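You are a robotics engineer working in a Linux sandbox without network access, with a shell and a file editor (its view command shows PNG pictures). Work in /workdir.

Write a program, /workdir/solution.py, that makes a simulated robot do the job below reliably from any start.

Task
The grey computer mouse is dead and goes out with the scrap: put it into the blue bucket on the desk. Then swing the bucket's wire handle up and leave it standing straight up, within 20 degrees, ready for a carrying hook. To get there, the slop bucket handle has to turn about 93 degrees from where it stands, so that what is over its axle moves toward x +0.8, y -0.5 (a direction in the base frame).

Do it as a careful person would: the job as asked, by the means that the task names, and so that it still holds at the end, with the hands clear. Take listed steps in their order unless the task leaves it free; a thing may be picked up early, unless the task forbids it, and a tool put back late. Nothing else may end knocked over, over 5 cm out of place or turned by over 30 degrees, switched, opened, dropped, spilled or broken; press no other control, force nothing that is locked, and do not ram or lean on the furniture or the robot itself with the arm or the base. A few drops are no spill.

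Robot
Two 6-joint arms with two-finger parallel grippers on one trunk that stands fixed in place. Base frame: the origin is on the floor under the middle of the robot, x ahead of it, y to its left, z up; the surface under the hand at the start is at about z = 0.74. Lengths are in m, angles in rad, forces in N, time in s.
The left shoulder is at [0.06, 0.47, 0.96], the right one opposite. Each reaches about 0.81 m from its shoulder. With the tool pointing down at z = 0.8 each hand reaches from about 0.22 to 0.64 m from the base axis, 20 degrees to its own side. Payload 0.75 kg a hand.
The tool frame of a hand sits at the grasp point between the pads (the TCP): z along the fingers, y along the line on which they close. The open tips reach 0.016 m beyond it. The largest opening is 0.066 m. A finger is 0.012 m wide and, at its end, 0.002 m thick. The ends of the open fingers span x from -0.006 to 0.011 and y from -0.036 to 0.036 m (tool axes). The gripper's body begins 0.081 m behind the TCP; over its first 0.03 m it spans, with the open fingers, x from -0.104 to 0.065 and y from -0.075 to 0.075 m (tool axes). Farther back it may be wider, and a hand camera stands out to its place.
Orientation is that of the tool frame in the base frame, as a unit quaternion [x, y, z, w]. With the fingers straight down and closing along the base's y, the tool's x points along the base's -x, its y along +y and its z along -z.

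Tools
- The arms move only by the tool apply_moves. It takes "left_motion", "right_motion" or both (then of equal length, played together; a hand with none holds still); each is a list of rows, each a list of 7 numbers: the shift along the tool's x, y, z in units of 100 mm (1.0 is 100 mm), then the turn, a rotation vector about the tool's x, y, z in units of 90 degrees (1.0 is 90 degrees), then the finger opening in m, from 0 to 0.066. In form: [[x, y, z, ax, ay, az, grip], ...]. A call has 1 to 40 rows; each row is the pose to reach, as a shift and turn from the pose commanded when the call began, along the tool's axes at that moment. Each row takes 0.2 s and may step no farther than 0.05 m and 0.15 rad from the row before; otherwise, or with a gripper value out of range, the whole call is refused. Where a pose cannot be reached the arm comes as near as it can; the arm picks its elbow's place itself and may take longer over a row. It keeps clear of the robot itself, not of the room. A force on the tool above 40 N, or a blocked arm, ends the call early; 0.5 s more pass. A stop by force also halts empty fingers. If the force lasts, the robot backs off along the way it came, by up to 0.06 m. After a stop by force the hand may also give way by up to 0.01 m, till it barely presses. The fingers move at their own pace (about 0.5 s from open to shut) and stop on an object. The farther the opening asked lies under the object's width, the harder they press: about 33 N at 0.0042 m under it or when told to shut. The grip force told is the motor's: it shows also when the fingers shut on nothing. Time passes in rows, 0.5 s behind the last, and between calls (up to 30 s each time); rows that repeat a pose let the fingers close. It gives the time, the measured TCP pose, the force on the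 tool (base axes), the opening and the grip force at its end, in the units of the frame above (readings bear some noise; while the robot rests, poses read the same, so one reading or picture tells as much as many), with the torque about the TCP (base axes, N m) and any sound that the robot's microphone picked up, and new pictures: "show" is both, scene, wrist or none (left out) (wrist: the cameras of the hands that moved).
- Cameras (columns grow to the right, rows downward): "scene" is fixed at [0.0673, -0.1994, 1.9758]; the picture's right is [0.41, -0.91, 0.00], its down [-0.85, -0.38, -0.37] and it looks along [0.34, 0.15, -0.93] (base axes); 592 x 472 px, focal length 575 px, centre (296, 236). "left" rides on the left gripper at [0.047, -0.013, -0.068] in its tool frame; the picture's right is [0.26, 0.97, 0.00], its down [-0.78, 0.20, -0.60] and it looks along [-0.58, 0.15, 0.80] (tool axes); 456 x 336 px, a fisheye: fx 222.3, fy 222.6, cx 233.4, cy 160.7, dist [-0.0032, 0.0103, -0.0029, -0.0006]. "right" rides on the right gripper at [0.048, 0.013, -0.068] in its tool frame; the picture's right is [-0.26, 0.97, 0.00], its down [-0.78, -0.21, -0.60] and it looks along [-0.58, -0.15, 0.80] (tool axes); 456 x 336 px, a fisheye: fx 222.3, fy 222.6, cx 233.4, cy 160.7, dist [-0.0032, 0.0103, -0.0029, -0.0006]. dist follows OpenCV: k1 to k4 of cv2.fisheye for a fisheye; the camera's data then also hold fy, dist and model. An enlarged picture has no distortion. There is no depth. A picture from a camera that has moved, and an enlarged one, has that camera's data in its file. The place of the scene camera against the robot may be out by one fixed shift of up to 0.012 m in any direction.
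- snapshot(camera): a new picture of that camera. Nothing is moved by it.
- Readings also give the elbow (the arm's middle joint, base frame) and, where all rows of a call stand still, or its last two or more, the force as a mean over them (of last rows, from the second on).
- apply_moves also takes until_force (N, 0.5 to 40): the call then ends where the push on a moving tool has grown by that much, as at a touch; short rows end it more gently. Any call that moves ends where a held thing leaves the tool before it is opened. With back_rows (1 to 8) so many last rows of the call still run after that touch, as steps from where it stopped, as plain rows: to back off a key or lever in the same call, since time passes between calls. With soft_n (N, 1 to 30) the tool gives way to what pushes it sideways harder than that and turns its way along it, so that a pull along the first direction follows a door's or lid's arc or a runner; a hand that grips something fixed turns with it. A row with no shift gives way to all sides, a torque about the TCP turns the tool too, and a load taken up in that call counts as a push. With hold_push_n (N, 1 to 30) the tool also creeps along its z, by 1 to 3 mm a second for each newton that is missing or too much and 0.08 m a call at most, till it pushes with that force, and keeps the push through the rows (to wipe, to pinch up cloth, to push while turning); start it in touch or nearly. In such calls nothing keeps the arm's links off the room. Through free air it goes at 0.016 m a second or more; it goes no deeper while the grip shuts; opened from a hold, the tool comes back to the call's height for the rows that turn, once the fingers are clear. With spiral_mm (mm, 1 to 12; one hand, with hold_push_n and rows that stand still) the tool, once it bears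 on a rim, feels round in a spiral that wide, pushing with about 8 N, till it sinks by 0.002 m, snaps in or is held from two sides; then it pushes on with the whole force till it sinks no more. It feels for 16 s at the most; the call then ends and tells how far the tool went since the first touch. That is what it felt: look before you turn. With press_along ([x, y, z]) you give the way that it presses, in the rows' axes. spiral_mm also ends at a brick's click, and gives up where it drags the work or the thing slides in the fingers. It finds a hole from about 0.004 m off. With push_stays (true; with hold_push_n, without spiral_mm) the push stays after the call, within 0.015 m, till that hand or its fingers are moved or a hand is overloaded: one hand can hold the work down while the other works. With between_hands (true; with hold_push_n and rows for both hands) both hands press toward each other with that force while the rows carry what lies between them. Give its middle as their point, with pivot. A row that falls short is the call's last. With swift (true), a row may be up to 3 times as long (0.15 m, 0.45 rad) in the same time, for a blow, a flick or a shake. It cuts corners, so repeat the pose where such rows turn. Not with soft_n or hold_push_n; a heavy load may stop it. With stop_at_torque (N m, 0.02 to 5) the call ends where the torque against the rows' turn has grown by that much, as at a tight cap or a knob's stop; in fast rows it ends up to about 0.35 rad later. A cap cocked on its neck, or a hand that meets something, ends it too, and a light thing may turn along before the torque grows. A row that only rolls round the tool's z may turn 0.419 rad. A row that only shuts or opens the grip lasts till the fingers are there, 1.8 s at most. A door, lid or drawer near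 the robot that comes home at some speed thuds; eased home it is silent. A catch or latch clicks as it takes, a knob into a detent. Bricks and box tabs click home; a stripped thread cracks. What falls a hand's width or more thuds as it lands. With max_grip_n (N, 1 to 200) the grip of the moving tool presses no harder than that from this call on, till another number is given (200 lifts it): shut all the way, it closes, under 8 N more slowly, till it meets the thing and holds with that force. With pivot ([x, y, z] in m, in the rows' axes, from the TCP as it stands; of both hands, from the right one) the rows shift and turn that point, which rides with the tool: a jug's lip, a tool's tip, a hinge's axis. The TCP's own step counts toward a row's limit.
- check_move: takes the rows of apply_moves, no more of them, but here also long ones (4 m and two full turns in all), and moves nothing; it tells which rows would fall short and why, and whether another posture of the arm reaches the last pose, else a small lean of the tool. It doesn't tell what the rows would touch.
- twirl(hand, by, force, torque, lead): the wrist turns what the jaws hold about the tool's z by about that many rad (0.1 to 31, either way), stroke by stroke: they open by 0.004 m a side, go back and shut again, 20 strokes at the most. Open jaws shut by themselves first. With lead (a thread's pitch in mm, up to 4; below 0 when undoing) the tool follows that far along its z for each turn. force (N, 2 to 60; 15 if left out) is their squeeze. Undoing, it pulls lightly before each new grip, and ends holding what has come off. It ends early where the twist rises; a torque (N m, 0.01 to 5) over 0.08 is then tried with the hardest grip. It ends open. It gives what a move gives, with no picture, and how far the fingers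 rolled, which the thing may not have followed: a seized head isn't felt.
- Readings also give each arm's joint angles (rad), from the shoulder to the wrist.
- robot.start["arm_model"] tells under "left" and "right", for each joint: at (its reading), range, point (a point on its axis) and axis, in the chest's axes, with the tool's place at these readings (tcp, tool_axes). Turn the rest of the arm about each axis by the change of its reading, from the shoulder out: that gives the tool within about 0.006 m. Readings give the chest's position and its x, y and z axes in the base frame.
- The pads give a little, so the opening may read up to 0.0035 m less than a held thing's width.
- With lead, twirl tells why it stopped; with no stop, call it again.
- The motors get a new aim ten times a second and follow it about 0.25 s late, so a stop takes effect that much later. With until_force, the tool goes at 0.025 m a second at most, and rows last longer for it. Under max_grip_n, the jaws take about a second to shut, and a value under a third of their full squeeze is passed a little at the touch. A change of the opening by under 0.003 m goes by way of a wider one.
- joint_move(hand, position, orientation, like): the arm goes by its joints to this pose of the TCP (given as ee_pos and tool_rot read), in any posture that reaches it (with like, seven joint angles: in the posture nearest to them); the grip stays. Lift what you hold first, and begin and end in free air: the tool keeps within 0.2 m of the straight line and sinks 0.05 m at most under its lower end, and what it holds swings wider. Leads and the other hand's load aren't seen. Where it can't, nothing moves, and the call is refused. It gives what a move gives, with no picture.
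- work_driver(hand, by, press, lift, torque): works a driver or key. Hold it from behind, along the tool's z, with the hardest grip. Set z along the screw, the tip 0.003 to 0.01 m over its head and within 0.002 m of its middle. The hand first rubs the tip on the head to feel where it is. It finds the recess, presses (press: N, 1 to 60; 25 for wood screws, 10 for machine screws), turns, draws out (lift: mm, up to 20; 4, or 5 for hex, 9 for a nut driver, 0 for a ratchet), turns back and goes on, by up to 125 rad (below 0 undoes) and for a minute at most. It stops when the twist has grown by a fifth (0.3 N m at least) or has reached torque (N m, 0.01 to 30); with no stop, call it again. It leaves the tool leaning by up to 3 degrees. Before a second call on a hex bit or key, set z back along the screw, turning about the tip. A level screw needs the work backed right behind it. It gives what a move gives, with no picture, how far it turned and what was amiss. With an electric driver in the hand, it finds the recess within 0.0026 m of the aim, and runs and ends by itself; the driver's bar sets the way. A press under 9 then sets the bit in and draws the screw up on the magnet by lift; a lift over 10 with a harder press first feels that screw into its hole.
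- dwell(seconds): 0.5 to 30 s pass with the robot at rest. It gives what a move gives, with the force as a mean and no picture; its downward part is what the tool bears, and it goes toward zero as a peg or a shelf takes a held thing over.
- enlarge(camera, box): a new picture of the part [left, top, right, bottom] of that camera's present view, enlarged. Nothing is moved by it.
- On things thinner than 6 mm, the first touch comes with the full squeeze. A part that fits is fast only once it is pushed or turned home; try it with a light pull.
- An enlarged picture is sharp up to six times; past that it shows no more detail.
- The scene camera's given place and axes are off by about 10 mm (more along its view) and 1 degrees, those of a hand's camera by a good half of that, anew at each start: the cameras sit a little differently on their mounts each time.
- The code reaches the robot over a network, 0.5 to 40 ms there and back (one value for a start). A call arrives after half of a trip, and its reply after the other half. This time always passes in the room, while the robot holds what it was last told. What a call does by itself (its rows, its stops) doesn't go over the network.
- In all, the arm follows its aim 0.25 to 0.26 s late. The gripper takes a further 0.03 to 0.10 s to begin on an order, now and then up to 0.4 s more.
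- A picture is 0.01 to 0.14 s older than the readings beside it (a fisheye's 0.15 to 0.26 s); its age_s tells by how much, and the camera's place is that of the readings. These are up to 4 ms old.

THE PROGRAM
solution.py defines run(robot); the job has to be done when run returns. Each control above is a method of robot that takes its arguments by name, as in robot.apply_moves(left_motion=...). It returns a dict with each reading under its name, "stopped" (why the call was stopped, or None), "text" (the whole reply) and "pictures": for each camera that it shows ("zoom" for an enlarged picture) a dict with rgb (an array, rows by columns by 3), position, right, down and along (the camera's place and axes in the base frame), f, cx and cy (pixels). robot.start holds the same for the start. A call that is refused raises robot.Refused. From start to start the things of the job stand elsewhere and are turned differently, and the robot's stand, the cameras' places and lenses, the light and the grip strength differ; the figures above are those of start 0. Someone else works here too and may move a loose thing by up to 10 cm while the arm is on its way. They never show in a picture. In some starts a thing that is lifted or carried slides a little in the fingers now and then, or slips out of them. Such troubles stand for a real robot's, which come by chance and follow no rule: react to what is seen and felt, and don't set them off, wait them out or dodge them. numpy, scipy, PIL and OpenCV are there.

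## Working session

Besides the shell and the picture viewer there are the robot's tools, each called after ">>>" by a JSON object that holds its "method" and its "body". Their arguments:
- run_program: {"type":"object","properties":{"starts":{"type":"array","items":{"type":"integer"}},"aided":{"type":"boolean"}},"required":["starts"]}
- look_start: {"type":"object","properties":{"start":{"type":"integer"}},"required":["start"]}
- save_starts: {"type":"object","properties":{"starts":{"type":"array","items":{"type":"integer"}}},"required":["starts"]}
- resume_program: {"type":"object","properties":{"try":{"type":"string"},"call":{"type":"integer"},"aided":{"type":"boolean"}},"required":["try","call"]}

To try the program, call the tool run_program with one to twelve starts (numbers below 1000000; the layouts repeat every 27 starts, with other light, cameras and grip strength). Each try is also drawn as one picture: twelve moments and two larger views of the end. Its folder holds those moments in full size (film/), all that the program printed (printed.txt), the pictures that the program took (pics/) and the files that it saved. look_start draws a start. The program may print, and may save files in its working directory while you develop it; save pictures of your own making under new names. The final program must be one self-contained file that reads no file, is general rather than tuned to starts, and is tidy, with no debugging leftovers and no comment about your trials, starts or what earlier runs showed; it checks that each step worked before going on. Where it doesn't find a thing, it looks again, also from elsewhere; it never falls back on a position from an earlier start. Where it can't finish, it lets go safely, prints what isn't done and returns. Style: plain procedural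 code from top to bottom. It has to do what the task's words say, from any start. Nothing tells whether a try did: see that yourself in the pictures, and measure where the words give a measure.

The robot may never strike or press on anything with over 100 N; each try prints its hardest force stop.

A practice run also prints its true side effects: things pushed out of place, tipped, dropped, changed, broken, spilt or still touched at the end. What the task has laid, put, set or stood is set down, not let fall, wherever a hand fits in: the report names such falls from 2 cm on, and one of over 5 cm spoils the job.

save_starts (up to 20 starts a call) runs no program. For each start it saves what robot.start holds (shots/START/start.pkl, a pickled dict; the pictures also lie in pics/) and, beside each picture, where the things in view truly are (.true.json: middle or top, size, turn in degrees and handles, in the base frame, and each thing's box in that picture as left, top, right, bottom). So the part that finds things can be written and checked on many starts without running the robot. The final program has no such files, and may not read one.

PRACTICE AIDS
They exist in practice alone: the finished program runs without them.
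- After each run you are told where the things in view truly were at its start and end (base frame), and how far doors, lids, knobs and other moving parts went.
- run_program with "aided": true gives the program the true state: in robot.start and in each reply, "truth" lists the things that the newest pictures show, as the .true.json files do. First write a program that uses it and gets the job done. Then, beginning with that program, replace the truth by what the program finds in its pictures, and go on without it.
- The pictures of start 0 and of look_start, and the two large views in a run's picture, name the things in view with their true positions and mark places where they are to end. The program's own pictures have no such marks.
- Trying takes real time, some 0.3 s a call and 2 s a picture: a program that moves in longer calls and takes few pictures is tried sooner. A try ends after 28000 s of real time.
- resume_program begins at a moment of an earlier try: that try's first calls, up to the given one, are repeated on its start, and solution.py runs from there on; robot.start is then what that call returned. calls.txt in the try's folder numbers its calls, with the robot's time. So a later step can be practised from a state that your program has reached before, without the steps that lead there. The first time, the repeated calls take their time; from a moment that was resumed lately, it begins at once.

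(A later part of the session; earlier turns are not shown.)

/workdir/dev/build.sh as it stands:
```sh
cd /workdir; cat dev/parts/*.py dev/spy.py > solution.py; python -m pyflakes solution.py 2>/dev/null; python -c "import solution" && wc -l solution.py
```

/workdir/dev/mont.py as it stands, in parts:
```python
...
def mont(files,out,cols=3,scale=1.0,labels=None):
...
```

View /workdir/dev/m1.png

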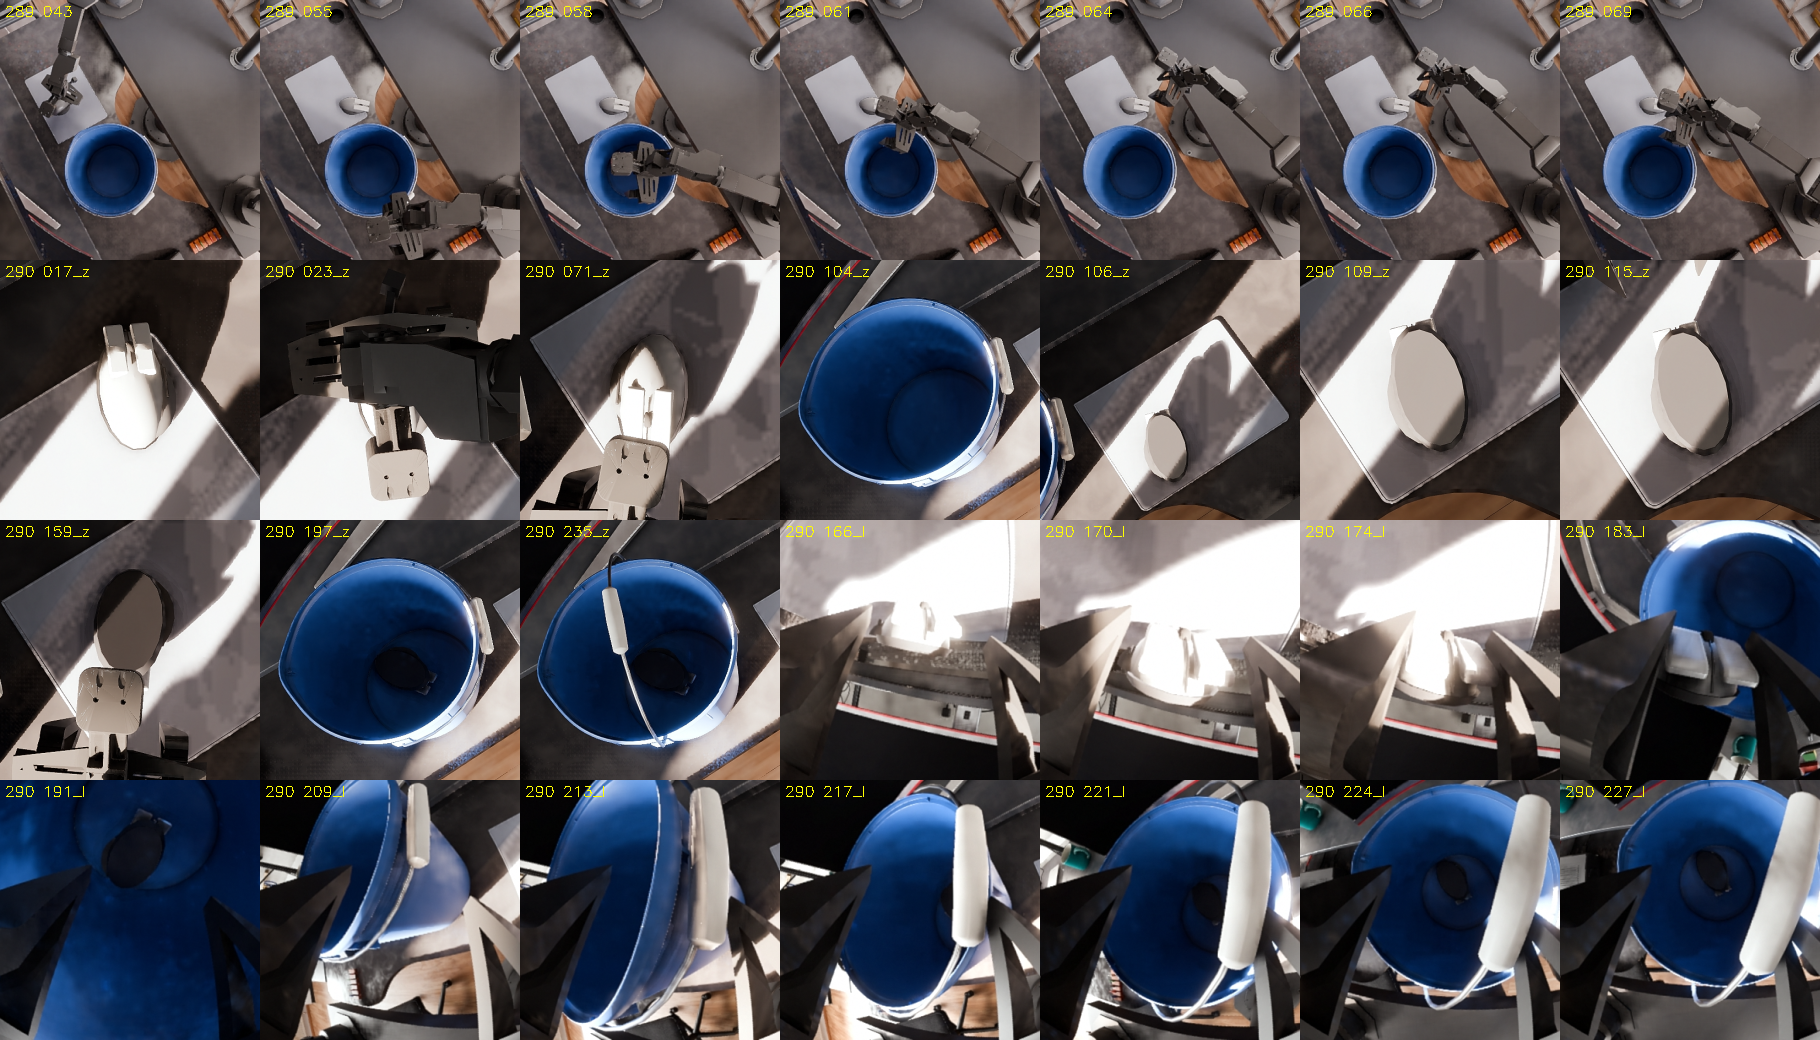

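```bash
cd /workdir && sed -n 1,60p solution.py; echo ...; grep -nE "#|\"\"\"" solution.py | grep -iE "start|trial|\btry\b|tries|earlier|run |debug|todo|tuned|seen in" | cut -c1-200; grep -n "print(" solution.py | cut -c1-160; grep -nE "^(import|from|class)" solution.py
```

```text
"""Put the grey mouse into the blue bucket, then stand the bucket's handle upright.

Desk, bucket, handle and mouse are found by fitting their outlines to the pictures. Each fit also corrects what is
believed about the cameras and the arms' joints, so the hands can be guided to within a few millimetres. The mouse
is wider than the fingers open, so it is pinched by its buttons; if need be, one arm first lays it down within the
other's reach. The handle is scooped up with a fingertip and pushed along its arc between the open fingers.
"""

from itertools import product

import cv2
import numpy as np
from scipy.spatial import ConvexHull
from scipy.spatial.transform import Rotation

UP = np.array([0.0, 0.0, 1.0])
OPEN = 0.066
HANDS = ("left", "right")


class Unfinished(Exception):
    """A step could not be done."""


# ---------------------------------------------------------------- geometry

def unit(v):
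    v = np.asarray(v, float)
    return v / (np.linalg.norm(v, axis=-1, keepdims=True) + 1e-12)


def bearing(direction):
    return np.arctan2(direction[..., 1], direction[..., 0])


def heading(angle):
    """The level direction(s) of these bearings."""
    return np.stack([np.cos(angle), np.sin(angle), np.zeros_like(angle, float)], -1)


def turn(axis, angle):
    """Rotation matrices about x, y or z (axis 0, 1 or 2)."""
    i, j = (axis + 1) % 3, (axis + 2) % 3
    m = np.zeros(np.shape(angle) + (3, 3))
    m[..., axis, axis] = 1
    m[..., i, i] = m[..., j, j] = np.cos(angle)
    m[..., j, i] = np.sin(angle)
    m[..., i, j] = -m[..., j, i]
    return m


def spin(vector):
    return Rotation.from_rotvec(vector).as_matrix()


def rotvec(matrix):
    return Rotation.from_matrix(matrix).as_rotvec()


def tool_axes(along, closing):
...
1436:        print("The mouse has slipped from the fingers.")
1681:        print("The handle is not up yet.")
1706:        print(f"The arms are not parked ({trouble}).")
1719:        print(f"Not done: {' and '.join(to_do)} ({trouble}).")
1721:    print("The mouse lies in the bucket and the handle stands upright.")
9:from itertools import product
11:import cv2
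12:import numpy as np
13:from scipy.spatial import ConvexHull
14:from scipy.spatial.transform import Rotation
21:class Unfinished(Exception):
```

>>> {"method": "run_program", "body": {"starts": [291,292,293,294,295,296,297,298,299,300,301,302]}}

```text
start 291: the program ran to its end; ended at 210 s after 133 calls; force stops 0; side effects: none; picture: runs/051_start291/film.png
truly, at the start (base frame, m): grey mouse middle [0.553, -0.352, 0.762], turned -118.0 degrees; slop bucket middle [0.438, 0.107, 0.872], turned -134.0 degrees; slop bucket handle middle [0.342, 0.199, 0.978], turned to 93.0 degrees (shut 93.0, open -93.0); grey headphones middle [0.52, -0.635, 1.121], turned -90.0 degrees; computer music button middle [0.376, 0.519, 0.788], slid to -0.0 (shut 0.0, open 0.003); computer backup button middle [0.376, 0.561, 0.788], slid to -0.0 (shut 0.0, open 0.003); white memory card middle [0.29, 0.46, 0.759], turned -90.0 degrees; computer write button middle [0.376, 0.603, 0.788], slid to -0.0 (shut 0.0, open 0.003); green memory card middle [0.27, 0.46, 0.759], turned -90.0 degrees; black memory card middle [0.25, 0.46, 0.759], turned -90.0 degrees; red memory card middle [0.23, 0.46, 0.759], turned -90.0 degrees; blue memory card middle [0.21, 0.46, 0.759], turned -90.0 degrees; memory card rack middle [0.25, 0.46, 0.747], turned -90.0 degrees; computer power button middle [0.376, 0.645, 0.788], slid to -0.0 (shut 0.0, open 0.003); computer middle [0.45, 0.56, 0.785], turned -90.0 degrees
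truly, at the end (base frame, m): grey mouse middle [0.468, 0.112, 0.763], turned 106.0 degrees; slop bucket middle [0.44, 0.106, 0.872], turned -134.0 degrees; slop bucket handle middle [0.44, 0.106, 1.118], turned to 0.2 degrees (shut 93.0, open -93.0); grey headphones middle [0.52, -0.635, 1.121], turned -90.0 degrees; computer backup button middle [0.376, 0.561, 0.788], slid to -0.0 (shut 0.0, open 0.003); computer music button middle [0.376, 0.519, 0.788], slid to -0.0 (shut 0.0, open 0.003); computer write button middle [0.376, 0.603, 0.788], slid to -0.0 (shut 0.0, open 0.003); blue memory card middle [0.21, 0.46, 0.759], turned -90.0 degrees; red memory card middle [0.23, 0.46, 0.759], turned -90.0 degrees; black memory card middle [0.25, 0.46, 0.759], turned -90.0 degrees; computer power button middle [0.376, 0.645, 0.788], slid to -0.0 (shut 0.0, open 0.003); green memory card middle [0.27, 0.46, 0.759], turned -90.0 degrees; white memory card middle [0.29, 0.46, 0.759], turned -90.0 degrees; memory card rack middle [0.25, 0.46, 0.747], turned -90.0 degrees; computer middle [0.45, 0.56, 0.785], turned -90.0 degrees
truly, parts that move: slop bucket handle turns from 93 (shut) to -93 (open) degrees: 93 at the start, 0.2 to 93 on the way, 0.2 at the end; computer music button slides from 0 (shut) to 3 (open) mm: -0 at the start, -0 to -0 on the way, -0 at the end; computer backup button slides from 0 (shut) to 3 (open) mm: -0 at the start, -0 to -0 on the way, -0 at the end; computer write button slides from 0 (shut) to 3 (open) mm: -0 at the start, -0 to -0 on the way, -0 at the end; computer power button slides from 0 (shut) to 3 (open) mm: -0 at the start, -0 to -0 on the way, -0 at the end; microphone turns from 0 (shut) to 80 (open) degrees: 0 at the start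, 0 to 0 on the way, 0 at the end
The mouse lies in the bucket and the handle stands upright.

start 292: the program ran to its end; ended at 293 s after 187 calls; force stops 0; side effects: none; picture: runs/051_start292/film.png
truly, at the start (base frame, m): grey mouse middle [0.484, -0.402, 0.762], turned -118.0 degrees; slop bucket middle [0.444, 0.073, 0.872], turned 133.0 degrees; slop bucket handle middle [0.541, 0.163, 0.978], turned to 93.0 degrees (shut 93.0, open -93.0); grey headphones middle [0.52, -0.685, 1.121], turned -90.0 degrees; computer music button middle [0.376, 0.469, 0.788], slid to -0.0 (shut 0.0, open 0.003); computer backup button middle [0.376, 0.511, 0.788], slid to -0.0 (shut 0.0, open 0.003); computer write button middle [0.376, 0.553, 0.788], slid to -0.0 (shut 0.0, open 0.003); white memory card middle [0.29, 0.41, 0.759], turned -90.0 degrees; green memory card middle [0.27, 0.41, 0.759], turned -90.0 degrees; black memory card middle [0.25, 0.41, 0.759], turned -90.0 degrees; red memory card middle [0.23, 0.41, 0.759], turned -90.0 degrees; blue memory card middle [0.21, 0.41, 0.759], turned -90.0 degrees; computer middle [0.45, 0.51, 0.785], turned -90.0 degrees; memory card rack middle [0.25, 0.41, 0.747], turned -90.0 degrees
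truly, at the end (base frame, m): grey mouse middle [0.478, 0.061, 0.763], turned 64.0 degrees; slop bucket middle [0.444, 0.072, 0.872], turned 132.0 degrees; slop bucket handle middle [0.446, 0.074, 1.118], turned to 1.1 degrees (shut 93.0, open -93.0); grey headphones middle [0.52, -0.685, 1.121], turned -90.0 degrees; computer write button middle [0.376, 0.553, 0.788], slid to -0.0 (shut 0.0, open 0.003); computer backup button middle [0.376, 0.511, 0.788], slid to -0.0 (shut 0.0, open 0.003); computer music button middle [0.376, 0.469, 0.788], slid to -0.0 (shut 0.0, open 0.003); mouse mat middle [0.417, -0.3, 0.741], turned 180.0 degrees; red memory card middle [0.23, 0.41, 0.759], turned -90.0 degrees; blue memory card middle [0.21, 0.41, 0.759], turned -90.0 degrees; black memory card middle [0.25, 0.41, 0.759], turned -90.0 degrees; green memory card middle [0.27, 0.41, 0.759], turned -90.0 degrees; white memory card middle [0.29, 0.41, 0.759], turned -90.0 degrees; memory card rack middle [0.25, 0.41, 0.747], turned -90.0 degrees; computer middle [0.45, 0.51, 0.785], turned -90.0 degrees
truly, parts that move: slop bucket handle turns from 93 (shut) to -93 (open) degrees: 93 at the start, 1.1 to 93 on the way, 1.1 at the end; computer music button slides from 0 (shut) to 3 (open) mm: -0 at the start, -0 to -0 on the way, -0 at the end; computer backup button slides from 0 (shut) to 3 (open) mm: -0 at the start, -0 to -0 on the way, -0 at the end; computer write button slides from 0 (shut) to 3 (open) mm: -0 at the start, -0 to -0 on the way, -0 at the end; microphone turns from 0 (shut) to 80 (open) degrees: 0 at the start, 0 to 0 on the way, 0 at the end
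The mouse has slipped from the fingers.
The mouse lies in the bucket and the handle stands upright.

start 293: the program ran to its end; ended at 214 s after 136 calls; force stops 0; side effects: none; picture: runs/051_start293/film.png
truly, at the start (base frame, m): grey mouse middle [0.51, -0.377, 0.762], turned -118.0 degrees; slop bucket middle [0.477, 0.099, 0.872], turned -136.0 degrees; slop bucket handle middle [0.385, 0.194, 0.978], turned to 93.0 degrees (shut 93.0, open -93.0); grey headphones middle [0.52, -0.635, 1.121], turned -90.0 degrees; computer music button middle [0.376, 0.519, 0.788], slid to -0.0 (shut 0.0, open 0.003); computer backup button middle [0.376, 0.561, 0.788], slid to -0.0 (shut 0.0, open 0.003); computer write button middle [0.376, 0.603, 0.788], slid to -0.0 (shut 0.0, open 0.003); blue memory card middle [0.21, 0.46, 0.759], turned -90.0 degrees; memory card rack middle [0.25, 0.46, 0.747], turned -90.0 degrees; computer power button middle [0.376, 0.645, 0.788], slid to -0.0 (shut 0.0, open 0.003); computer middle [0.45, 0.56, 0.785], turned -90.0 degrees
truly, at the end (base frame, m): grey mouse middle [0.495, 0.104, 0.763], turned 113.0 degrees; slop bucket middle [0.48, 0.097, 0.872], turned -136.0 degrees; slop bucket handle middle [0.48, 0.097, 1.118], turned to 0.4 degrees (shut 93.0, open -93.0); grey headphones middle [0.52, -0.635, 1.121], turned -90.0 degrees; mouse mat middle [0.443, -0.275, 0.741], turned 180.0 degrees; computer middle [0.45, 0.56, 0.785], turned -90.0 degrees
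truly, parts that move: slop bucket handle turns from 93 (shut) to -93 (open) degrees: 93 at the start, 0.4 to 93 on the way, 0.4 at the end; computer music button slides from 0 (shut) to 3 (open) mm: -0 at the start, -0 to -0 on the way, -0 at the end; computer backup button slides from 0 (shut) to 3 (open) mm: -0 at the start, -0 to -0 on the way, -0 at the end; computer write button slides from 0 (shut) to 3 (open) mm: -0 at the start, -0 to -0 on the way, -0 at the end; computer power button slides from 0 (shut) to 3 (open) mm: -0 at the start, -0 to -0 on the way, -0 at the end; channel one fader slides from 0 (shut) to 55 (open) mm: -0 at the start, -0 to -0 on the way, -0 at the end; channel one send knob turns from 0 (shut) to 240 (open) degrees: -0 at the start, -0 to -0 on the way, -0 at the end; curved monitor power switch turns from 0 (shut) to 24 (open) degrees: 24 at the start, 24 to 24 on the way, 24 at the end
The mouse lies in the bucket and the handle stands upright.

start 294: the program ran to its end; ended at 200 s after 132 calls; force stops 0; side effects: none; picture: runs/051_start294/film.png
truly, at the start (base frame, m): grey mouse middle [0.555, -0.202, 0.762], turned -118.0 degrees; slop bucket middle [0.483, 0.268, 0.872], turned -20.0 degrees; slop bucket handle middle [0.438, 0.143, 0.978], turned to 93.0 degrees (shut 93.0, open -93.0); microphone middle [0.396, -0.52, 1.338], turned to 0.0 degrees (shut 0.0, open 80.0); grey headphones middle [0.52, -0.485, 1.121], turned -90.0 degrees; red memory card middle [0.23, 0.61, 0.759], turned -90.0 degrees; inkjet scanner scan button middle [0.619, -0.427, 1.442], slid to -0.0 (shut 0.0, open 0.003); inkjet scanner output flap middle [0.573, -0.302, 1.446], turned to -0.0 degrees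 (shut 0.0, open 62.0); inkjet scanner power button middle [0.619, -0.407, 1.442], slid to -0.0 (shut 0.0, open 0.003); blue memory card middle [0.21, 0.61, 0.759], turned -90.0 degrees; memory card rack middle [0.25, 0.61, 0.747], turned -90.0 degrees
truly, at the end (base frame, m): grey mouse middle [0.501, 0.25, 0.763], turned 73.0 degrees; slop bucket middle [0.484, 0.268, 0.872], turned -20.0 degrees; slop bucket handle middle [0.483, 0.267, 1.118], turned to 0.7 degrees (shut 93.0, open -93.0); grey headphones middle [0.52, -0.485, 1.121], turned -90.0 degrees; microphone middle [0.396, -0.52, 1.338], turned to 0.0 degrees (shut 0.0, open 80.0); channel one fader middle [0.492, -0.655, 0.802], slid to -0.0 (shut 0.0, open 0.055); memory card rack middle [0.25, 0.61, 0.747], turned -90.0 degrees; channel two fader middle [0.492, -0.685, 0.802], slid to -0.0 (shut 0.0, open 0.055); channel three fader middle [0.508, -0.715, 0.805], slid to 0.017 (shut 0.0, open 0.055); channel one pan knob middle [0.58, -0.655, 0.822], turned to 120.0 degrees (shut 0.0, open 240.0)
truly, parts that move: slop bucket handle turns from 93 (shut) to -93 (open) degrees: 93 at the start, 0.7 to 93 on the way, 0.7 at the end; microphone turns from 0 (shut) to 80 (open) degrees: 0 at the start, 0 to 0 on the way, 0 at the end; inkjet scanner scan button slides from 0 (shut) to 3 (open) mm: -0 at the start, -0 to -0 on the way, -0 at the end; inkjet scanner output flap turns from 0 (shut) to 62 (open) degrees: -0 at the start, -0 to -0 on the way, -0 at the end; inkjet scanner power button slides from 0 (shut) to 3 (open) mm: -0 at the start, -0 to -0 on the way, -0 at the end; curved monitor power switch turns from 0 (shut) to 24 (open) degrees: 24 at the start, 24 to 24 on the way, 24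 at the end; channel one pan knob turns from 0 (shut) to 240 (open) degrees: 120 at the start, 120 to 120 on the way, 120 at the end; channel one fader slides from 0 (shut) to 55 (open) mm: -0 at the start, -0 to -0 on the way, -0 at the end
The mouse lies in the bucket and the handle stands upright.

start 295: the program ran to its end; ended at 217 s after 139 calls; force stops 0; side effects: none; picture: runs/051_start295/film.png
truly, at the start (base frame, m): grey mouse middle [0.479, -0.402, 0.762], turned -118.0 degrees; slop bucket middle [0.459, 0.029, 0.872], turned -88.0 degrees; slop bucket handle middle [0.326, 0.025, 0.978], turned to 93.0 degrees (shut 93.0, open -93.0); grey headphones middle [0.52, -0.685, 1.121], turned -90.0 degrees; computer music button middle [0.376, 0.469, 0.788], slid to -0.0 (shut 0.0, open 0.003); blue memory card middle [0.21, 0.41, 0.759], turned -90.0 degrees; computer middle [0.45, 0.51, 0.785], turned -90.0 degrees; memory card rack middle [0.25, 0.41, 0.747], turned -90.0 degrees
truly, at the end (base frame, m): grey mouse middle [0.453, 0.029, 0.763], turned 94.0 degrees; slop bucket middle [0.46, 0.029, 0.872], turned -88.0 degrees; slop bucket handle middle [0.461, 0.029, 1.118], turned to -0.3 degrees (shut 93.0, open -93.0); grey headphones middle [0.52, -0.685, 1.121], turned -90.0 degrees; mouse mat middle [0.412, -0.3, 0.741], turned 180.0 degrees; memory card rack middle [0.25, 0.41, 0.747], turned -90.0 degrees; computer middle [0.45, 0.51, 0.785], turned -90.0 degrees
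truly, parts that move: slop bucket handle turns from 93 (shut) to -93 (open) degrees: 93 at the start, -0.3 to 93 on the way, -0.3 at the end; computer music button slides from 0 (shut) to 3 (open) mm: -0 at the start, -0 to -0 on the way, -0 at the end; microphone turns from 0 (shut) to 80 (open) degrees: 0 at the start, 0 to 0 on the way, 0 at the end
The mouse lies in the bucket and the handle stands upright.

start 296: the program ran to its end; ended at 194 s after 127 calls; force stops 0; side effects: none; picture: runs/051_start296/film.png
truly, at the start (base frame, m): grey mouse middle [0.554, -0.202, 0.762], turned -118.0 degrees; slop bucket middle [0.432, 0.297, 0.872], turned 91.0 degrees; slop bucket handle middle [0.565, 0.299, 0.978], turned to 93.0 degrees (shut 93.0, open -93.0); microphone middle [0.396, -0.52, 1.338], turned to 0.0 degrees (shut 0.0, open 80.0); grey headphones middle [0.52, -0.485, 1.121], turned -90.0 degrees; white memory card middle [0.29, 0.61, 0.759], turned -90.0 degrees; computer music button middle [0.376, 0.669, 0.788], slid to -0.0 (shut 0.0, open 0.003); red memory card middle [0.23, 0.61, 0.759], turned -90.0 degrees; inkjet scanner output flap middle [0.573, -0.302, 1.446], turned to -0.0 degrees (shut 0.0, open 62.0); blue memory card middle [0.21, 0.61, 0.759], turned -90.0 degrees; memory card rack middle [0.25, 0.61, 0.747], turned -90.0 degrees; channel one fader middle [0.492, -0.655, 0.802], slid to -0.0 (shut 0.0, open 0.055)
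truly, at the end (base frame, m): grey mouse middle [0.451, 0.285, 0.763], turned 82.0 degrees; slop bucket middle [0.425, 0.289, 0.872], turned 91.0 degrees; slop bucket handle middle [0.429, 0.29, 1.118], turned to 1.6 degrees (shut 93.0, open -93.0); grey headphones middle [0.52, -0.485, 1.121], turned -90.0 degrees; microphone middle [0.396, -0.52, 1.338], turned to 0.0 degrees (shut 0.0, open 80.0); blue memory card middle [0.21, 0.61, 0.759], turned -90.0 degrees; red memory card middle [0.23, 0.61, 0.759], turned -90.0 degrees; black memory card middle [0.25, 0.61, 0.759], turned -90.0 degrees; green memory card middle [0.27, 0.61, 0.759], turned -90.0 degrees; white memory card middle [0.29, 0.61, 0.759], turned -90.0 degrees; channel one fader middle [0.492, -0.655, 0.802], slid to -0.0 (shut 0.0, open 0.055); memory card rack middle [0.25, 0.61, 0.747], turned -90.0 degrees; computer music button middle [0.376, 0.669, 0.788], slid to -0.0 (shut 0.0, open 0.003); computer backup button middle [0.376, 0.711, 0.788], slid to -0.0 (shut 0.0, open 0.003); computer write button middle [0.376, 0.753, 0.788], slid to -0.0 (shut 0.0, open 0.003)
truly, parts that move: slop bucket handle turns from 93 (shut) to -93 (open) degrees: 93 at the start, 1.6 to 93 on the way, 1.6 at the end; microphone turns from 0 (shut) to 80 (open) degrees: 0 at the start, 0 to 0 on the way, 0 at the end; computer music button slides from 0 (shut) to 3 (open) mm: -0 at the start, -0 to -0 on the way, -0 at the end; inkjet scanner output flap turns from 0 (shut) to 62 (open) degrees: -0 at the start, -0 to -0 on the way, -0 at the end; channel one fader slides from 0 (shut) to 55 (open) mm: -0 at the start, -0 to -0 on the way, -0 at the end; channel one pan knob turns from 0 (shut) to 240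 (open) degrees: 120 at the start, 120 to 120 on the way, 120 at the end; curved monitor power switch turns from 0 (shut) to 24 (open) degrees: 24 at the start, 24 to 24 on the way, 24 at the end; computer backup button slides from 0 (shut) to 3 (open) mm: -0 at the start, -0 to -0 on the way, -0 at the end
The mouse lies in the bucket and the handle stands upright.

start 297: the program ran to its end; ended at 444 s after 249 calls; force stops 0; side effects: none; picture: runs/051_start297/film.png
truly, at the start (base frame, m): grey mouse middle [0.488, -0.402, 0.762], turned -118.0 degrees; slop bucket middle [0.457, 0.096, 0.872], turned -122.0 degrees; slop bucket handle middle [0.344, 0.166, 0.978], turned to 93.0 degrees (shut 93.0, open -93.0); grey headphones middle [0.52, -0.685, 1.121], turned -90.0 degrees; computer music button middle [0.376, 0.469, 0.788], slid to -0.0 (shut 0.0, open 0.003); computer backup button middle [0.376, 0.511, 0.788], slid to -0.0 (shut 0.0, open 0.003); computer write button middle [0.376, 0.553, 0.788], slid to -0.0 (shut 0.0, open 0.003); inkjet scanner output flap middle [0.573, -0.502, 1.446], turned to -0.0 degrees (shut 0.0, open 62.0); computer power button middle [0.376, 0.595, 0.788], slid to -0.0 (shut 0.0, open 0.003); red memory card middle [0.23, 0.41, 0.759], turned -90.0 degrees; blue memory card middle [0.21, 0.41, 0.759], turned -90.0 degrees; computer middle [0.45, 0.51, 0.785], turned -90.0 degrees; memory card rack middle [0.25, 0.41, 0.747], turned -90.0 degrees
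truly, at the end (base frame, m): grey mouse middle [0.476, 0.088, 0.763], turned 84.0 degrees; slop bucket middle [0.459, 0.095, 0.872], turned -122.0 degrees; slop bucket handle middle [0.46, 0.094, 1.118], turned to -0.6 degrees (shut 93.0, open -93.0); grey headphones middle [0.52, -0.685, 1.121], turned -90.0 degrees; computer write button middle [0.376, 0.553, 0.788], slid to -0.0 (shut 0.0, open 0.003); mouse mat middle [0.421, -0.3, 0.741], turned 180.0 degrees; microphone middle [0.396, -0.72, 1.338], turned to 0.0 degrees (shut 0.0, open 80.0); memory card rack middle [0.25, 0.41, 0.747], turned -90.0 degrees; computer middle [0.45, 0.51, 0.785], turned -90.0 degrees
truly, parts that move: slop bucket handle turns from 93 (shut) to -93 (open) degrees: 93 at the start, -0.6 to 93 on the way, -0.6 at the end; computer music button slides from 0 (shut) to 3 (open) mm: -0 at the start, -0 to -0 on the way, -0 at the end; computer backup button slides from 0 (shut) to 3 (open) mm: -0 at the start, -0 to -0 on the way, -0 at the end; computer write button slides from 0 (shut) to 3 (open) mm: -0 at the start, -0 to -0 on the way, -0 at the end; inkjet scanner output flap turns from 0 (shut) to 62 (open) degrees: -0 at the start, -0 to -0 on the way, -0 at the end; computer power button slides from 0 (shut) to 3 (open) mm: -0 at the start, -0 to -0 on the way, -0 at the end; channel one fader slides from 0 (shut) to 55 (open) mm: -0 at the start, -0 to -0 on the way, -0 at the end; curved monitor power switch turns from 0 (shut) to 24 (open) degrees: 24 at the start, 24 to 24 on the way, 24 at the end
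The mouse lies in the bucket and the handle stands upright.

start 298: the program ran to its end; ended at 375 s after 238 calls; force stops 0; side effects: none; picture: runs/051_start298/film.png
truly, at the start (base frame, m): grey mouse middle [0.548, -0.402, 0.762], turned -118.0 degrees; slop bucket middle [0.477, 0.128, 0.872], turned 16.0 degrees; slop bucket handle middle [0.515, 0.001, 0.978], turned to 93.0 degrees (shut 93.0, open -93.0); grey headphones middle [0.52, -0.685, 1.121], turned -90.0 degrees; computer music button middle [0.376, 0.469, 0.788], slid to -0.0 (shut 0.0, open 0.003); computer backup button middle [0.376, 0.511, 0.788], slid to -0.0 (shut 0.0, open 0.003); computer write button middle [0.376, 0.553, 0.788], slid to -0.0 (shut 0.0, open 0.003); computer power button middle [0.376, 0.595, 0.788], slid to -0.0 (shut 0.0, open 0.003); red memory card middle [0.23, 0.41, 0.759], turned -90.0 degrees; computer middle [0.45, 0.51, 0.785], turned -90.0 degrees; blue memory card middle [0.21, 0.41, 0.759], turned -90.0 degrees; memory card rack middle [0.25, 0.41, 0.747], turned -90.0 degrees
truly, at the end (base frame, m): grey mouse middle [0.504, 0.126, 0.763], turned 99.0 degrees; slop bucket middle [0.477, 0.127, 0.872], turned 17.0 degrees; slop bucket handle middle [0.477, 0.127, 1.118], turned to 0.0 degrees (shut 93.0, open -93.0); grey headphones middle [0.52, -0.685, 1.121], turned -90.0 degrees; mouse mat middle [0.482, -0.303, 0.741], turned 180.0 degrees; computer middle [0.45, 0.51, 0.785], turned -90.0 degrees
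truly, parts that move: slop bucket handle turns from 93 (shut) to -93 (open) degrees: 93 at the start, 0 to 93 on the way, 0 at the end; computer music button slides from 0 (shut) to 3 (open) mm: -0 at the start, -0 to -0 on the way, -0 at the end; computer backup button slides from 0 (shut) to 3 (open) mm: -0 at the start, -0 to -0 on the way, -0 at the end; computer write button slides from 0 (shut) to 3 (open) mm: -0 at the start, -0 to -0 on the way, -0 at the end; computer power button slides from 0 (shut) to 3 (open) mm: -0 at the start, -0 to -0 on the way, -0 at the end; channel one fader slides from 0 (shut) to 55 (open) mm: -0 at the start, -0 to -0 on the way, -0 at the end; curved monitor power switch turns from 0 (shut) to 24 (open) degrees: 24 at the start, 24 to 24 on the way, 24 at the end
The mouse has slipped from the fingers.
The mouse has slipped from the fingers.
The mouse has slipped from the fingers.
The mouse lies in the bucket and the handle stands upright.

start 299: the program ran to its end; ended at 240 s after 159 calls; force stops 0; side effects: none; picture: runs/051_start299/film.png
truly, at the start (base frame, m): grey mouse middle [0.542, -0.302, 0.762], turned -118.0 degrees; slop bucket middle [0.46, 0.124, 0.872], turned -166.0 degrees; slop bucket handle middle [0.429, 0.253, 0.978], turned to 93.0 degrees (shut 93.0, open -93.0); grey headphones middle [0.52, -0.585, 1.121], turned -90.0 degrees; inkjet scanner output flap middle [0.573, -0.402, 1.446], turned to -0.0 degrees (shut 0.0, open 62.0); white memory card middle [0.29, 0.51, 0.759], turned -90.0 degrees; green memory card middle [0.27, 0.51, 0.759], turned -90.0 degrees; computer backup button middle [0.376, 0.611, 0.788], slid to -0.0 (shut 0.0, open 0.003);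 red memory card middle [0.23, 0.51, 0.759], turned -90.0 degrees; blue memory card middle [0.21, 0.51, 0.759], turned -90.0 degrees; memory card rack middle [0.25, 0.51, 0.747], turned -90.0 degrees; computer middle [0.45, 0.61, 0.785], turned -90.0 degrees
truly, at the end (base frame, m): grey mouse middle [0.487, 0.171, 0.763], turned 100.0 degrees; slop bucket middle [0.449, 0.176, 0.872], turned -166.0 degrees; slop bucket handle middle [0.449, 0.179, 1.118], turned to 0.9 degrees (shut 93.0, open -93.0); grey headphones middle [0.52, -0.585, 1.121], turned -90.0 degrees; red memory card middle [0.23, 0.51, 0.759], turned -90.0 degrees; blue memory card middle [0.21, 0.51, 0.759], turned -90.0 degrees; computer music button middle [0.376, 0.569, 0.788], slid to -0.0 (shut 0.0, open 0.003); black memory card middle [0.25, 0.51, 0.759], turned -90.0 degrees; green memory card middle [0.27, 0.51, 0.759], turned -90.0 degrees; white memory card middle [0.29, 0.51, 0.759], turned -90.0 degrees; memory card rack middle [0.25, 0.51, 0.747], turned -90.0 degrees; computer middle [0.45, 0.61, 0.785], turned -90.0 degrees
truly, parts that move: slop bucket handle turns from 93 (shut) to -93 (open) degrees: 93 at the start, 0.9 to 93 on the way, 0.9 at the end; inkjet scanner output flap turns from 0 (shut) to 62 (open) degrees: -0 at the start, -0 to -0 on the way, -0 at the end; computer backup button slides from 0 (shut) to 3 (open) mm: -0 at the start, -0 to -0 on the way, -0 at the end; computer music button slides from 0 (shut) to 3 (open) mm: -0 at the start, -0 to -0 on the way, -0 at the end; microphone turns from 0 (shut) to 80 (open) degrees: 0 at the start, 0 to 0 on the way, 0 at the end
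The mouse lies in the bucket and the handle stands upright.

start 300: the program ran to its end; ended at 282 s after 182 calls; force stops 0; side effects: none; picture: runs/051_start300/film.png
truly, at the start (base frame, m): grey mouse middle [0.54, -0.302, 0.762], turned -118.0 degrees; slop bucket middle [0.465, 0.178, 0.872], turned 154.0 degrees; slop bucket handle middle [0.522, 0.298, 0.978], turned to 93.0 degrees (shut 93.0, open -93.0); grey headphones middle [0.52, -0.585, 1.121], turned -90.0 degrees; computer music button middle [0.376, 0.569, 0.788], slid to -0.0 (shut 0.0, open 0.003); white memory card middle [0.29, 0.51, 0.759], turned -90.0 degrees; inkjet scanner output flap middle [0.573, -0.402, 1.446], turned to -0.0 degrees (shut 0.0, open 62.0); computer backup button middle [0.376, 0.611, 0.788], slid to -0.0 (shut 0.0, open 0.003); blue memory card middle [0.21, 0.51, 0.759], turned -90.0 degrees; memory card rack middle [0.25, 0.51, 0.747], turned -90.0 degrees; computer middle [0.45, 0.61, 0.785], turned -90.0 degrees
truly, at the end (base frame, m): grey mouse middle [0.494, 0.191, 0.763], turned 111.0 degrees; slop bucket middle [0.465, 0.178, 0.872], turned 154.0 degrees; slop bucket handle middle [0.465, 0.178, 1.118], turned to -0.0 degrees (shut 93.0, open -93.0); grey headphones middle [0.52, -0.585, 1.121], turned -90.0 degrees; microphone middle [0.396, -0.62, 1.338], turned to 0.0 degrees (shut 0.0, open 80.0); computer music button middle [0.376, 0.569, 0.788], slid to -0.0 (shut 0.0, open 0.003); computer backup button middle [0.376, 0.611, 0.788], slid to -0.0 (shut 0.0, open 0.003); white memory card middle [0.29, 0.51, 0.759], turned -90.0 degrees; memory card rack middle [0.25, 0.51, 0.747], turned -90.0 degrees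; computer middle [0.45, 0.61, 0.785], turned -90.0 degrees
truly, parts that move: slop bucket handle turns from 93 (shut) to -93 (open) degrees: 93 at the start, 0 to 93 on the way, -0 at the end; computer music button slides from 0 (shut) to 3 (open) mm: -0 at the start, -0 to -0 on the way, -0 at the end; inkjet scanner output flap turns from 0 (shut) to 62 (open) degrees: -0 at the start, -0 to -0 on the way, -0 at the end; computer backup button slides from 0 (shut) to 3 (open) mm: -0 at the start, -0 to -0 on the way, -0 at the end; curved monitor power switch turns from 0 (shut) to 24 (open) degrees: 24 at the start, 24 to 24 on the way, 24 at the end; microphone turns from 0 (shut) to 80 (open) degrees: 0 at the start, 0 to 0 on the way, 0 at the end
The mouse has slipped from the fingers.
The mouse lies in the bucket and the handle stands upright.

start 301: the program ran to its end; ended at 209 s after 137 calls; force stops 0; side effects: none; picture: runs/051_start301/film.png
truly, at the start (base frame, m): grey mouse middle [0.55, -0.302, 0.762], turned -118.0 degrees; slop bucket middle [0.462, 0.189, 0.872], turned -92.0 degrees; slop bucket handle middle [0.329, 0.194, 0.978], turned to 93.0 degrees (shut 93.0, open -93.0); grey headphones middle [0.52, -0.585, 1.121], turned -90.0 degrees; computer music button middle [0.376, 0.569, 0.788], slid to -0.0 (shut 0.0, open 0.003); white memory card middle [0.29, 0.51, 0.759], turned -90.0 degrees; green memory card middle [0.27, 0.51, 0.759], turned -90.0 degrees; computer backup button middle [0.376, 0.611, 0.788], slid to -0.0 (shut 0.0, open 0.003); black memory card middle [0.25, 0.51, 0.759], turned -90.0 degrees; red memory card middle [0.23, 0.51, 0.759], turned -90.0 degrees; blue memory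 card middle [0.21, 0.51, 0.759], turned -90.0 degrees; memory card rack middle [0.25, 0.51, 0.747], turned -90.0 degrees; computer write button middle [0.376, 0.653, 0.788], slid to -0.0 (shut 0.0, open 0.003); computer middle [0.45, 0.61, 0.785], turned -90.0 degrees; computer power button middle [0.376, 0.695, 0.788], slid to -0.0 (shut 0.0, open 0.003)
truly, at the end (base frame, m): grey mouse middle [0.5, 0.177, 0.763], turned 75.0 degrees; slop bucket middle [0.464, 0.189, 0.872], turned -92.0 degrees; slop bucket handle middle [0.465, 0.189, 1.118], turned to -0.6 degrees (shut 93.0, open -93.0); grey headphones middle [0.52, -0.585, 1.121], turned -90.0 degrees; microphone middle [0.396, -0.62, 1.338], turned to 0.0 degrees (shut 0.0, open 80.0); blue memory card middle [0.21, 0.51, 0.759], turned -90.0 degrees; red memory card middle [0.23, 0.51, 0.759], turned -90.0 degrees; black memory card middle [0.25, 0.51, 0.759], turned -90.0 degrees; computer music button middle [0.376, 0.569, 0.788], slid to -0.0 (shut 0.0, open 0.003); green memory card middle [0.27, 0.51, 0.759], turned -90.0 degrees; white memory card middle [0.29, 0.51, 0.759], turned -90.0 degrees; memory card rack middle [0.25, 0.51, 0.747], turned -90.0 degrees; computer middle [0.45, 0.61, 0.785], turned -90.0 degrees
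truly, parts that move: slop bucket handle turns from 93 (shut) to -93 (open) degrees: 93 at the start, -0.6 to 93 on the way, -0.6 at the end; computer music button slides from 0 (shut) to 3 (open) mm: -0 at the start, -0 to -0 on the way, -0 at the end; computer backup button slides from 0 (shut) to 3 (open) mm: -0 at the start, -0 to -0 on the way, -0 at the end; computer write button slides from 0 (shut) to 3 (open) mm: -0 at the start, -0 to -0 on the way, -0 at the end; computer power button slides from 0 (shut) to 3 (open) mm: -0 at the start, -0 to -0 on the way, -0 at the end; microphone turns from 0 (shut) to 80 (open) degrees: 0 at the start, 0 to 0 on the way, 0 at the end; curved monitor power switch turns from 0 (shut) to 24 (open) degrees: 24 at the start, 24 to 24 on the way, 24 at the end
The mouse lies in the bucket and the handle stands upright.

start 302: the program ran to its end; ended at 201 s after 131 calls; force stops 0; side effects: none; picture: runs/051_start302/film.png
truly, at the start (base frame, m): grey mouse middle [0.51, -0.324, 0.762], turned -118.0 degrees; slop bucket middle [0.422, 0.085, 0.872], turned 177.0 degrees; slop bucket handle middle [0.428, 0.218, 0.978], turned to 93.0 degrees (shut 93.0, open -93.0); grey headphones middle [0.52, -0.585, 1.121], turned -90.0 degrees; blue memory card middle [0.21, 0.51, 0.759], turned -90.0 degrees; memory card rack middle [0.25, 0.51, 0.747], turned -90.0 degrees; computer middle [0.45, 0.61, 0.785], turned -90.0 degrees
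truly, at the end (base frame, m): grey mouse middle [0.452, 0.08, 0.763], turned 82.0 degrees; slop bucket middle [0.422, 0.084, 0.872], turned 177.0 degrees; slop bucket handle middle [0.422, 0.082, 1.118], turned to -1.3 degrees (shut 93.0, open -93.0); grey headphones middle [0.52, -0.585, 1.121], turned -90.0 degrees; microphone middle [0.396, -0.62, 1.338], turned to 0.0 degrees (shut 0.0, open 80.0); computer middle [0.45, 0.61, 0.785], turned -90.0 degrees
truly, parts that move: slop bucket handle turns from 93 (shut) to -93 (open) degrees: 93 at the start, -1.3 to 93 on the way, -1.3 at the end; microphone turns from 0 (shut) to 80 (open) degrees: 0 at the start, 0 to 0 on the way, 0 at the end
The mouse lies in the bucket and the handle stands upright.
```

```bash
cd /workdir; ls runs/051_start297/pics/*.png | xargs -n1 basename | sed 's/.png//; s/_\(.\).*/\1/' | tr '\n' ' '; echo; python - <<'EOF'
import sys,glob,cv2,numpy as np
sys.path.insert(0,'dev'); from mont import mont
ims=[];lab=[]
fs=sorted(glob.glob('runs/051_start297/pics/*_right.png')+glob.glob('runs/051_start297/pics/*_left.png')+glob.glob('runs/051_start297/pics/*_zoom.png'))
seen=set()
for f in fs[2:]:
    im=cv2.imread(f); h,w=im.shape[:2]; im=im[:,(w-h)//2:(w+h)//2] if w>h else im
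    im=cv2.resize(im,(200,200),interpolation=cv2.INTER_AREA)
    if ims and np.abs(im.astype(int)-ims[-1]).mean()<4: continue
    ims.append(im); lab.append(f.split('/')[-1][:5])
mont(ims[:54],'dev/m1.png',9,1,lab[:54])
EOF
```

```text
000l 000r 000s 002s 004s 009z 011z 014z 017z 019z 022z 026s 028z 030r 032r 036s 040z 042z 045z 049s 051z 053r 055r 059s 063z 065z 068z 072s 074z 076r 078r 082s 086z 088z 090z 094s 096z 098r 100r 104s 107z 110z 112z 116s 118z 120r 122r 126s 129z 131z 134z 137s 139z 141r 143r 146s 149z 151z 154z 157s 159z 161r 163r 166r 169r 175s 181r 186s 189s 192s 195s 198s 200z 202l 204l 207l 213l 218l 221s 224s 227l 234l 238s 241z 244s 247s 249l 252l 256l 259l 262l 266l 269l 273s 276z 
```

View /workdir/dev/m1.png

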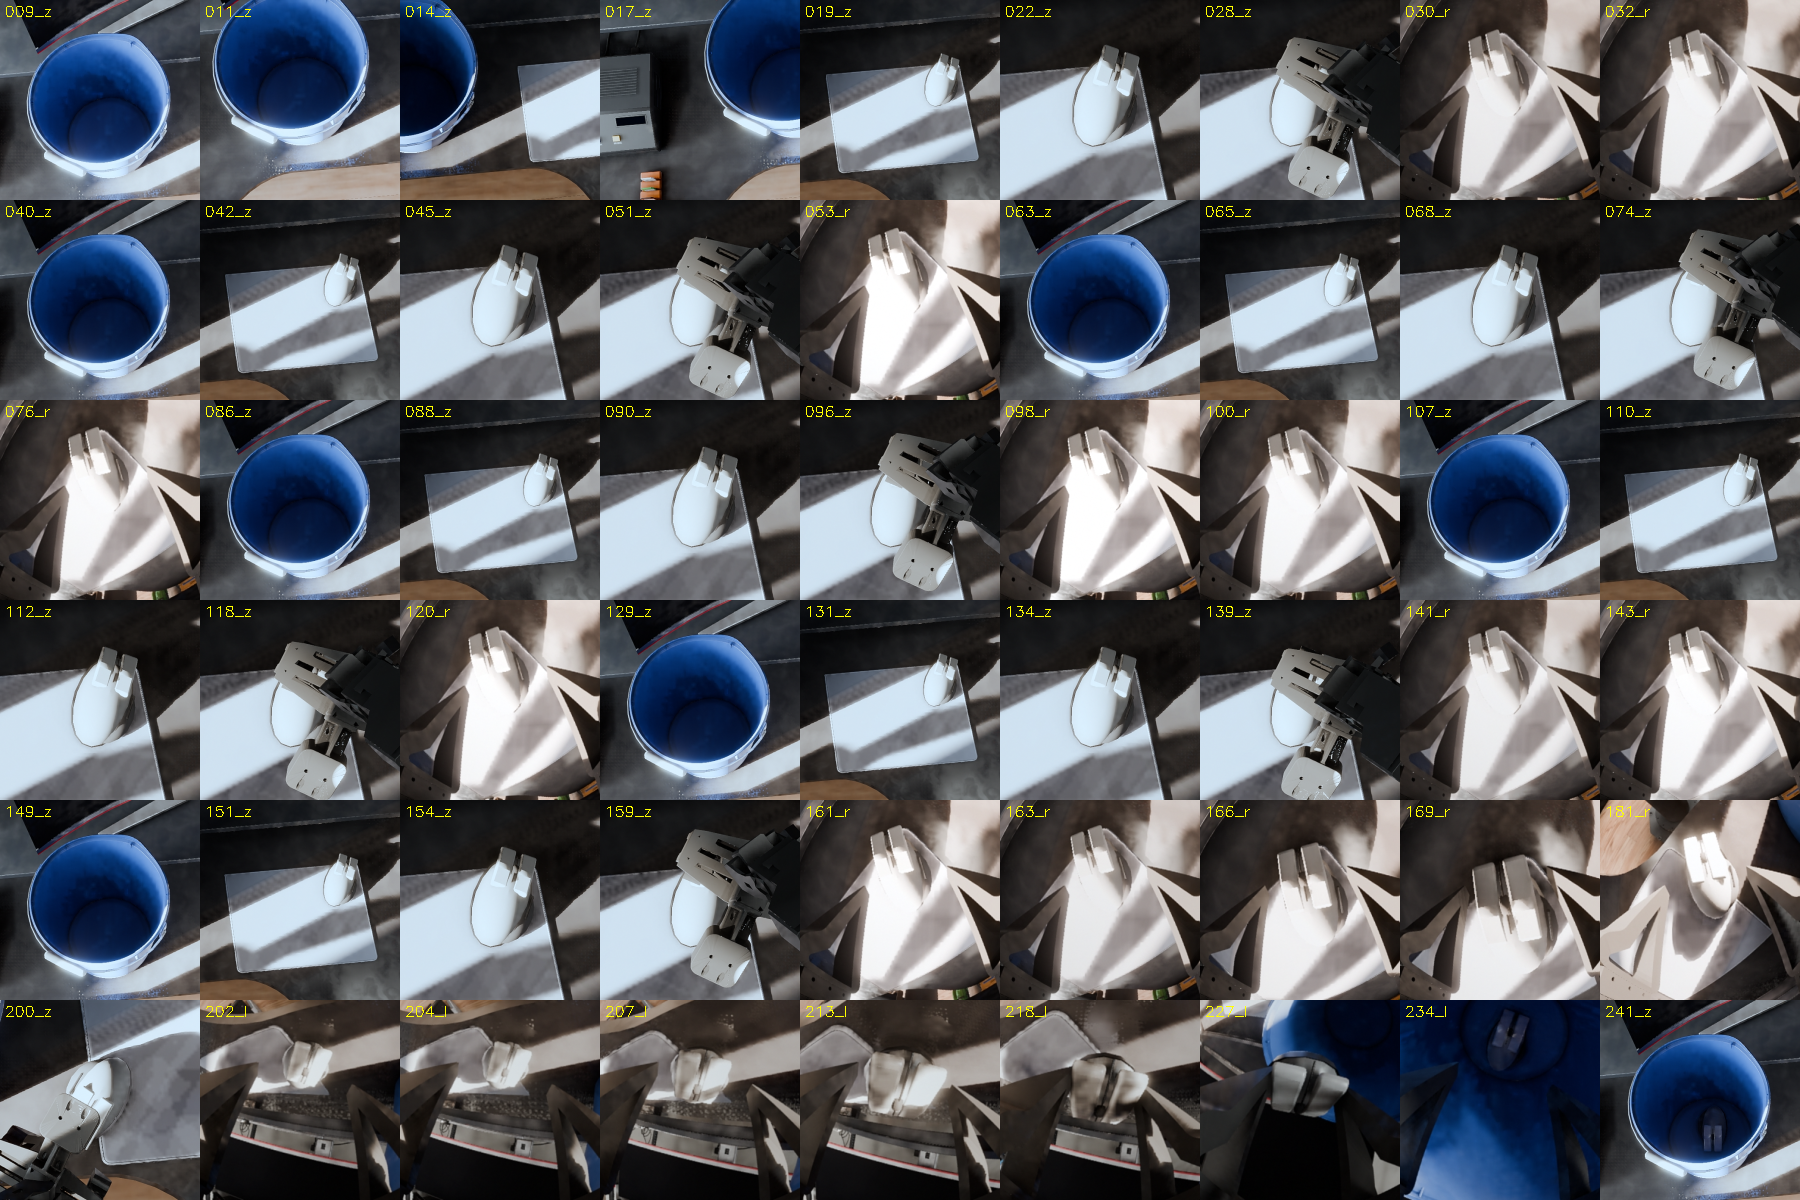

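```bash
cd /workdir && bash dev/build.sh
```

```text
1791 solution.py
```

>>> {"method": "run_program", "body": {"starts": [297], "aided": true}}

```text
start 297: the program ran to its end; ended at 344 s after 198 calls; force stops 0; side effects: none; picture: runs/052_start297/film.png
truly, at the start (base frame, m): grey mouse middle [0.488, -0.402, 0.762], turned -118.0 degrees; slop bucket middle [0.457, 0.096, 0.872], turned -122.0 degrees; slop bucket handle middle [0.344, 0.166, 0.978], turned to 93.0 degrees (shut 93.0, open -93.0); grey headphones middle [0.52, -0.685, 1.121], turned -90.0 degrees; computer music button middle [0.376, 0.469, 0.788], slid to -0.0 (shut 0.0, open 0.003); computer backup button middle [0.376, 0.511, 0.788], slid to -0.0 (shut 0.0, open 0.003); computer write button middle [0.376, 0.553, 0.788], slid to -0.0 (shut 0.0, open 0.003); inkjet scanner output flap middle [0.573, -0.502, 1.446], turned to -0.0 degrees (shut 0.0, open 62.0); computer power button middle [0.376, 0.595, 0.788], slid to -0.0 (shut 0.0, open 0.003); red memory card middle [0.23, 0.41, 0.759], turned -90.0 degrees; blue memory card middle [0.21, 0.41, 0.759], turned -90.0 degrees; computer middle [0.45, 0.51, 0.785], turned -90.0 degrees; memory card rack middle [0.25, 0.41, 0.747], turned -90.0 degrees
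truly, at the end (base frame, m): grey mouse middle [0.514, 0.081, 0.763], turned 92.0 degrees; slop bucket middle [0.482, 0.083, 0.872], turned -121.0 degrees; slop bucket handle middle [0.471, 0.09, 1.117], turned to 5.9 degrees (shut 93.0, open -93.0); grey headphones middle [0.52, -0.685, 1.121], turned -90.0 degrees; computer write button middle [0.376, 0.553, 0.788], slid to -0.0 (shut 0.0, open 0.003); mouse mat middle [0.421, -0.3, 0.741], turned 180.0 degrees; microphone middle [0.396, -0.72, 1.338], turned to 0.0 degrees (shut 0.0, open 80.0); memory card rack middle [0.25, 0.41, 0.747], turned -90.0 degrees; computer middle [0.45, 0.51, 0.785], turned -90.0 degrees
truly, parts that move: slop bucket handle turns from 93 (shut) to -93 (open) degrees: 93 at the start, 5.9 to 93 on the way, 5.9 at the end; computer music button slides from 0 (shut) to 3 (open) mm: -0 at the start, -0 to -0 on the way, -0 at the end; computer backup button slides from 0 (shut) to 3 (open) mm: -0 at the start, -0 to -0 on the way, -0 at the end; computer write button slides from 0 (shut) to 3 (open) mm: -0 at the start, -0 to -0 on the way, -0 at the end; inkjet scanner output flap turns from 0 (shut) to 62 (open) degrees: -0 at the start, -0 to -0 on the way, -0 at the end; computer power button slides from 0 (shut) to 3 (open) mm: -0 at the start, -0 to -0 on the way, -0 at the end; channel one fader slides from 0 (shut) to 55 (open) mm: -0 at the start, -0 to -0 on the way, -0 at the end; curved monitor power switch turns from 0 (shut) to 24 (open) degrees: 24 at the start, 24 to 24 on the way, 24 at the end
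The mouse lies in the bucket and the handle stands upright.
```

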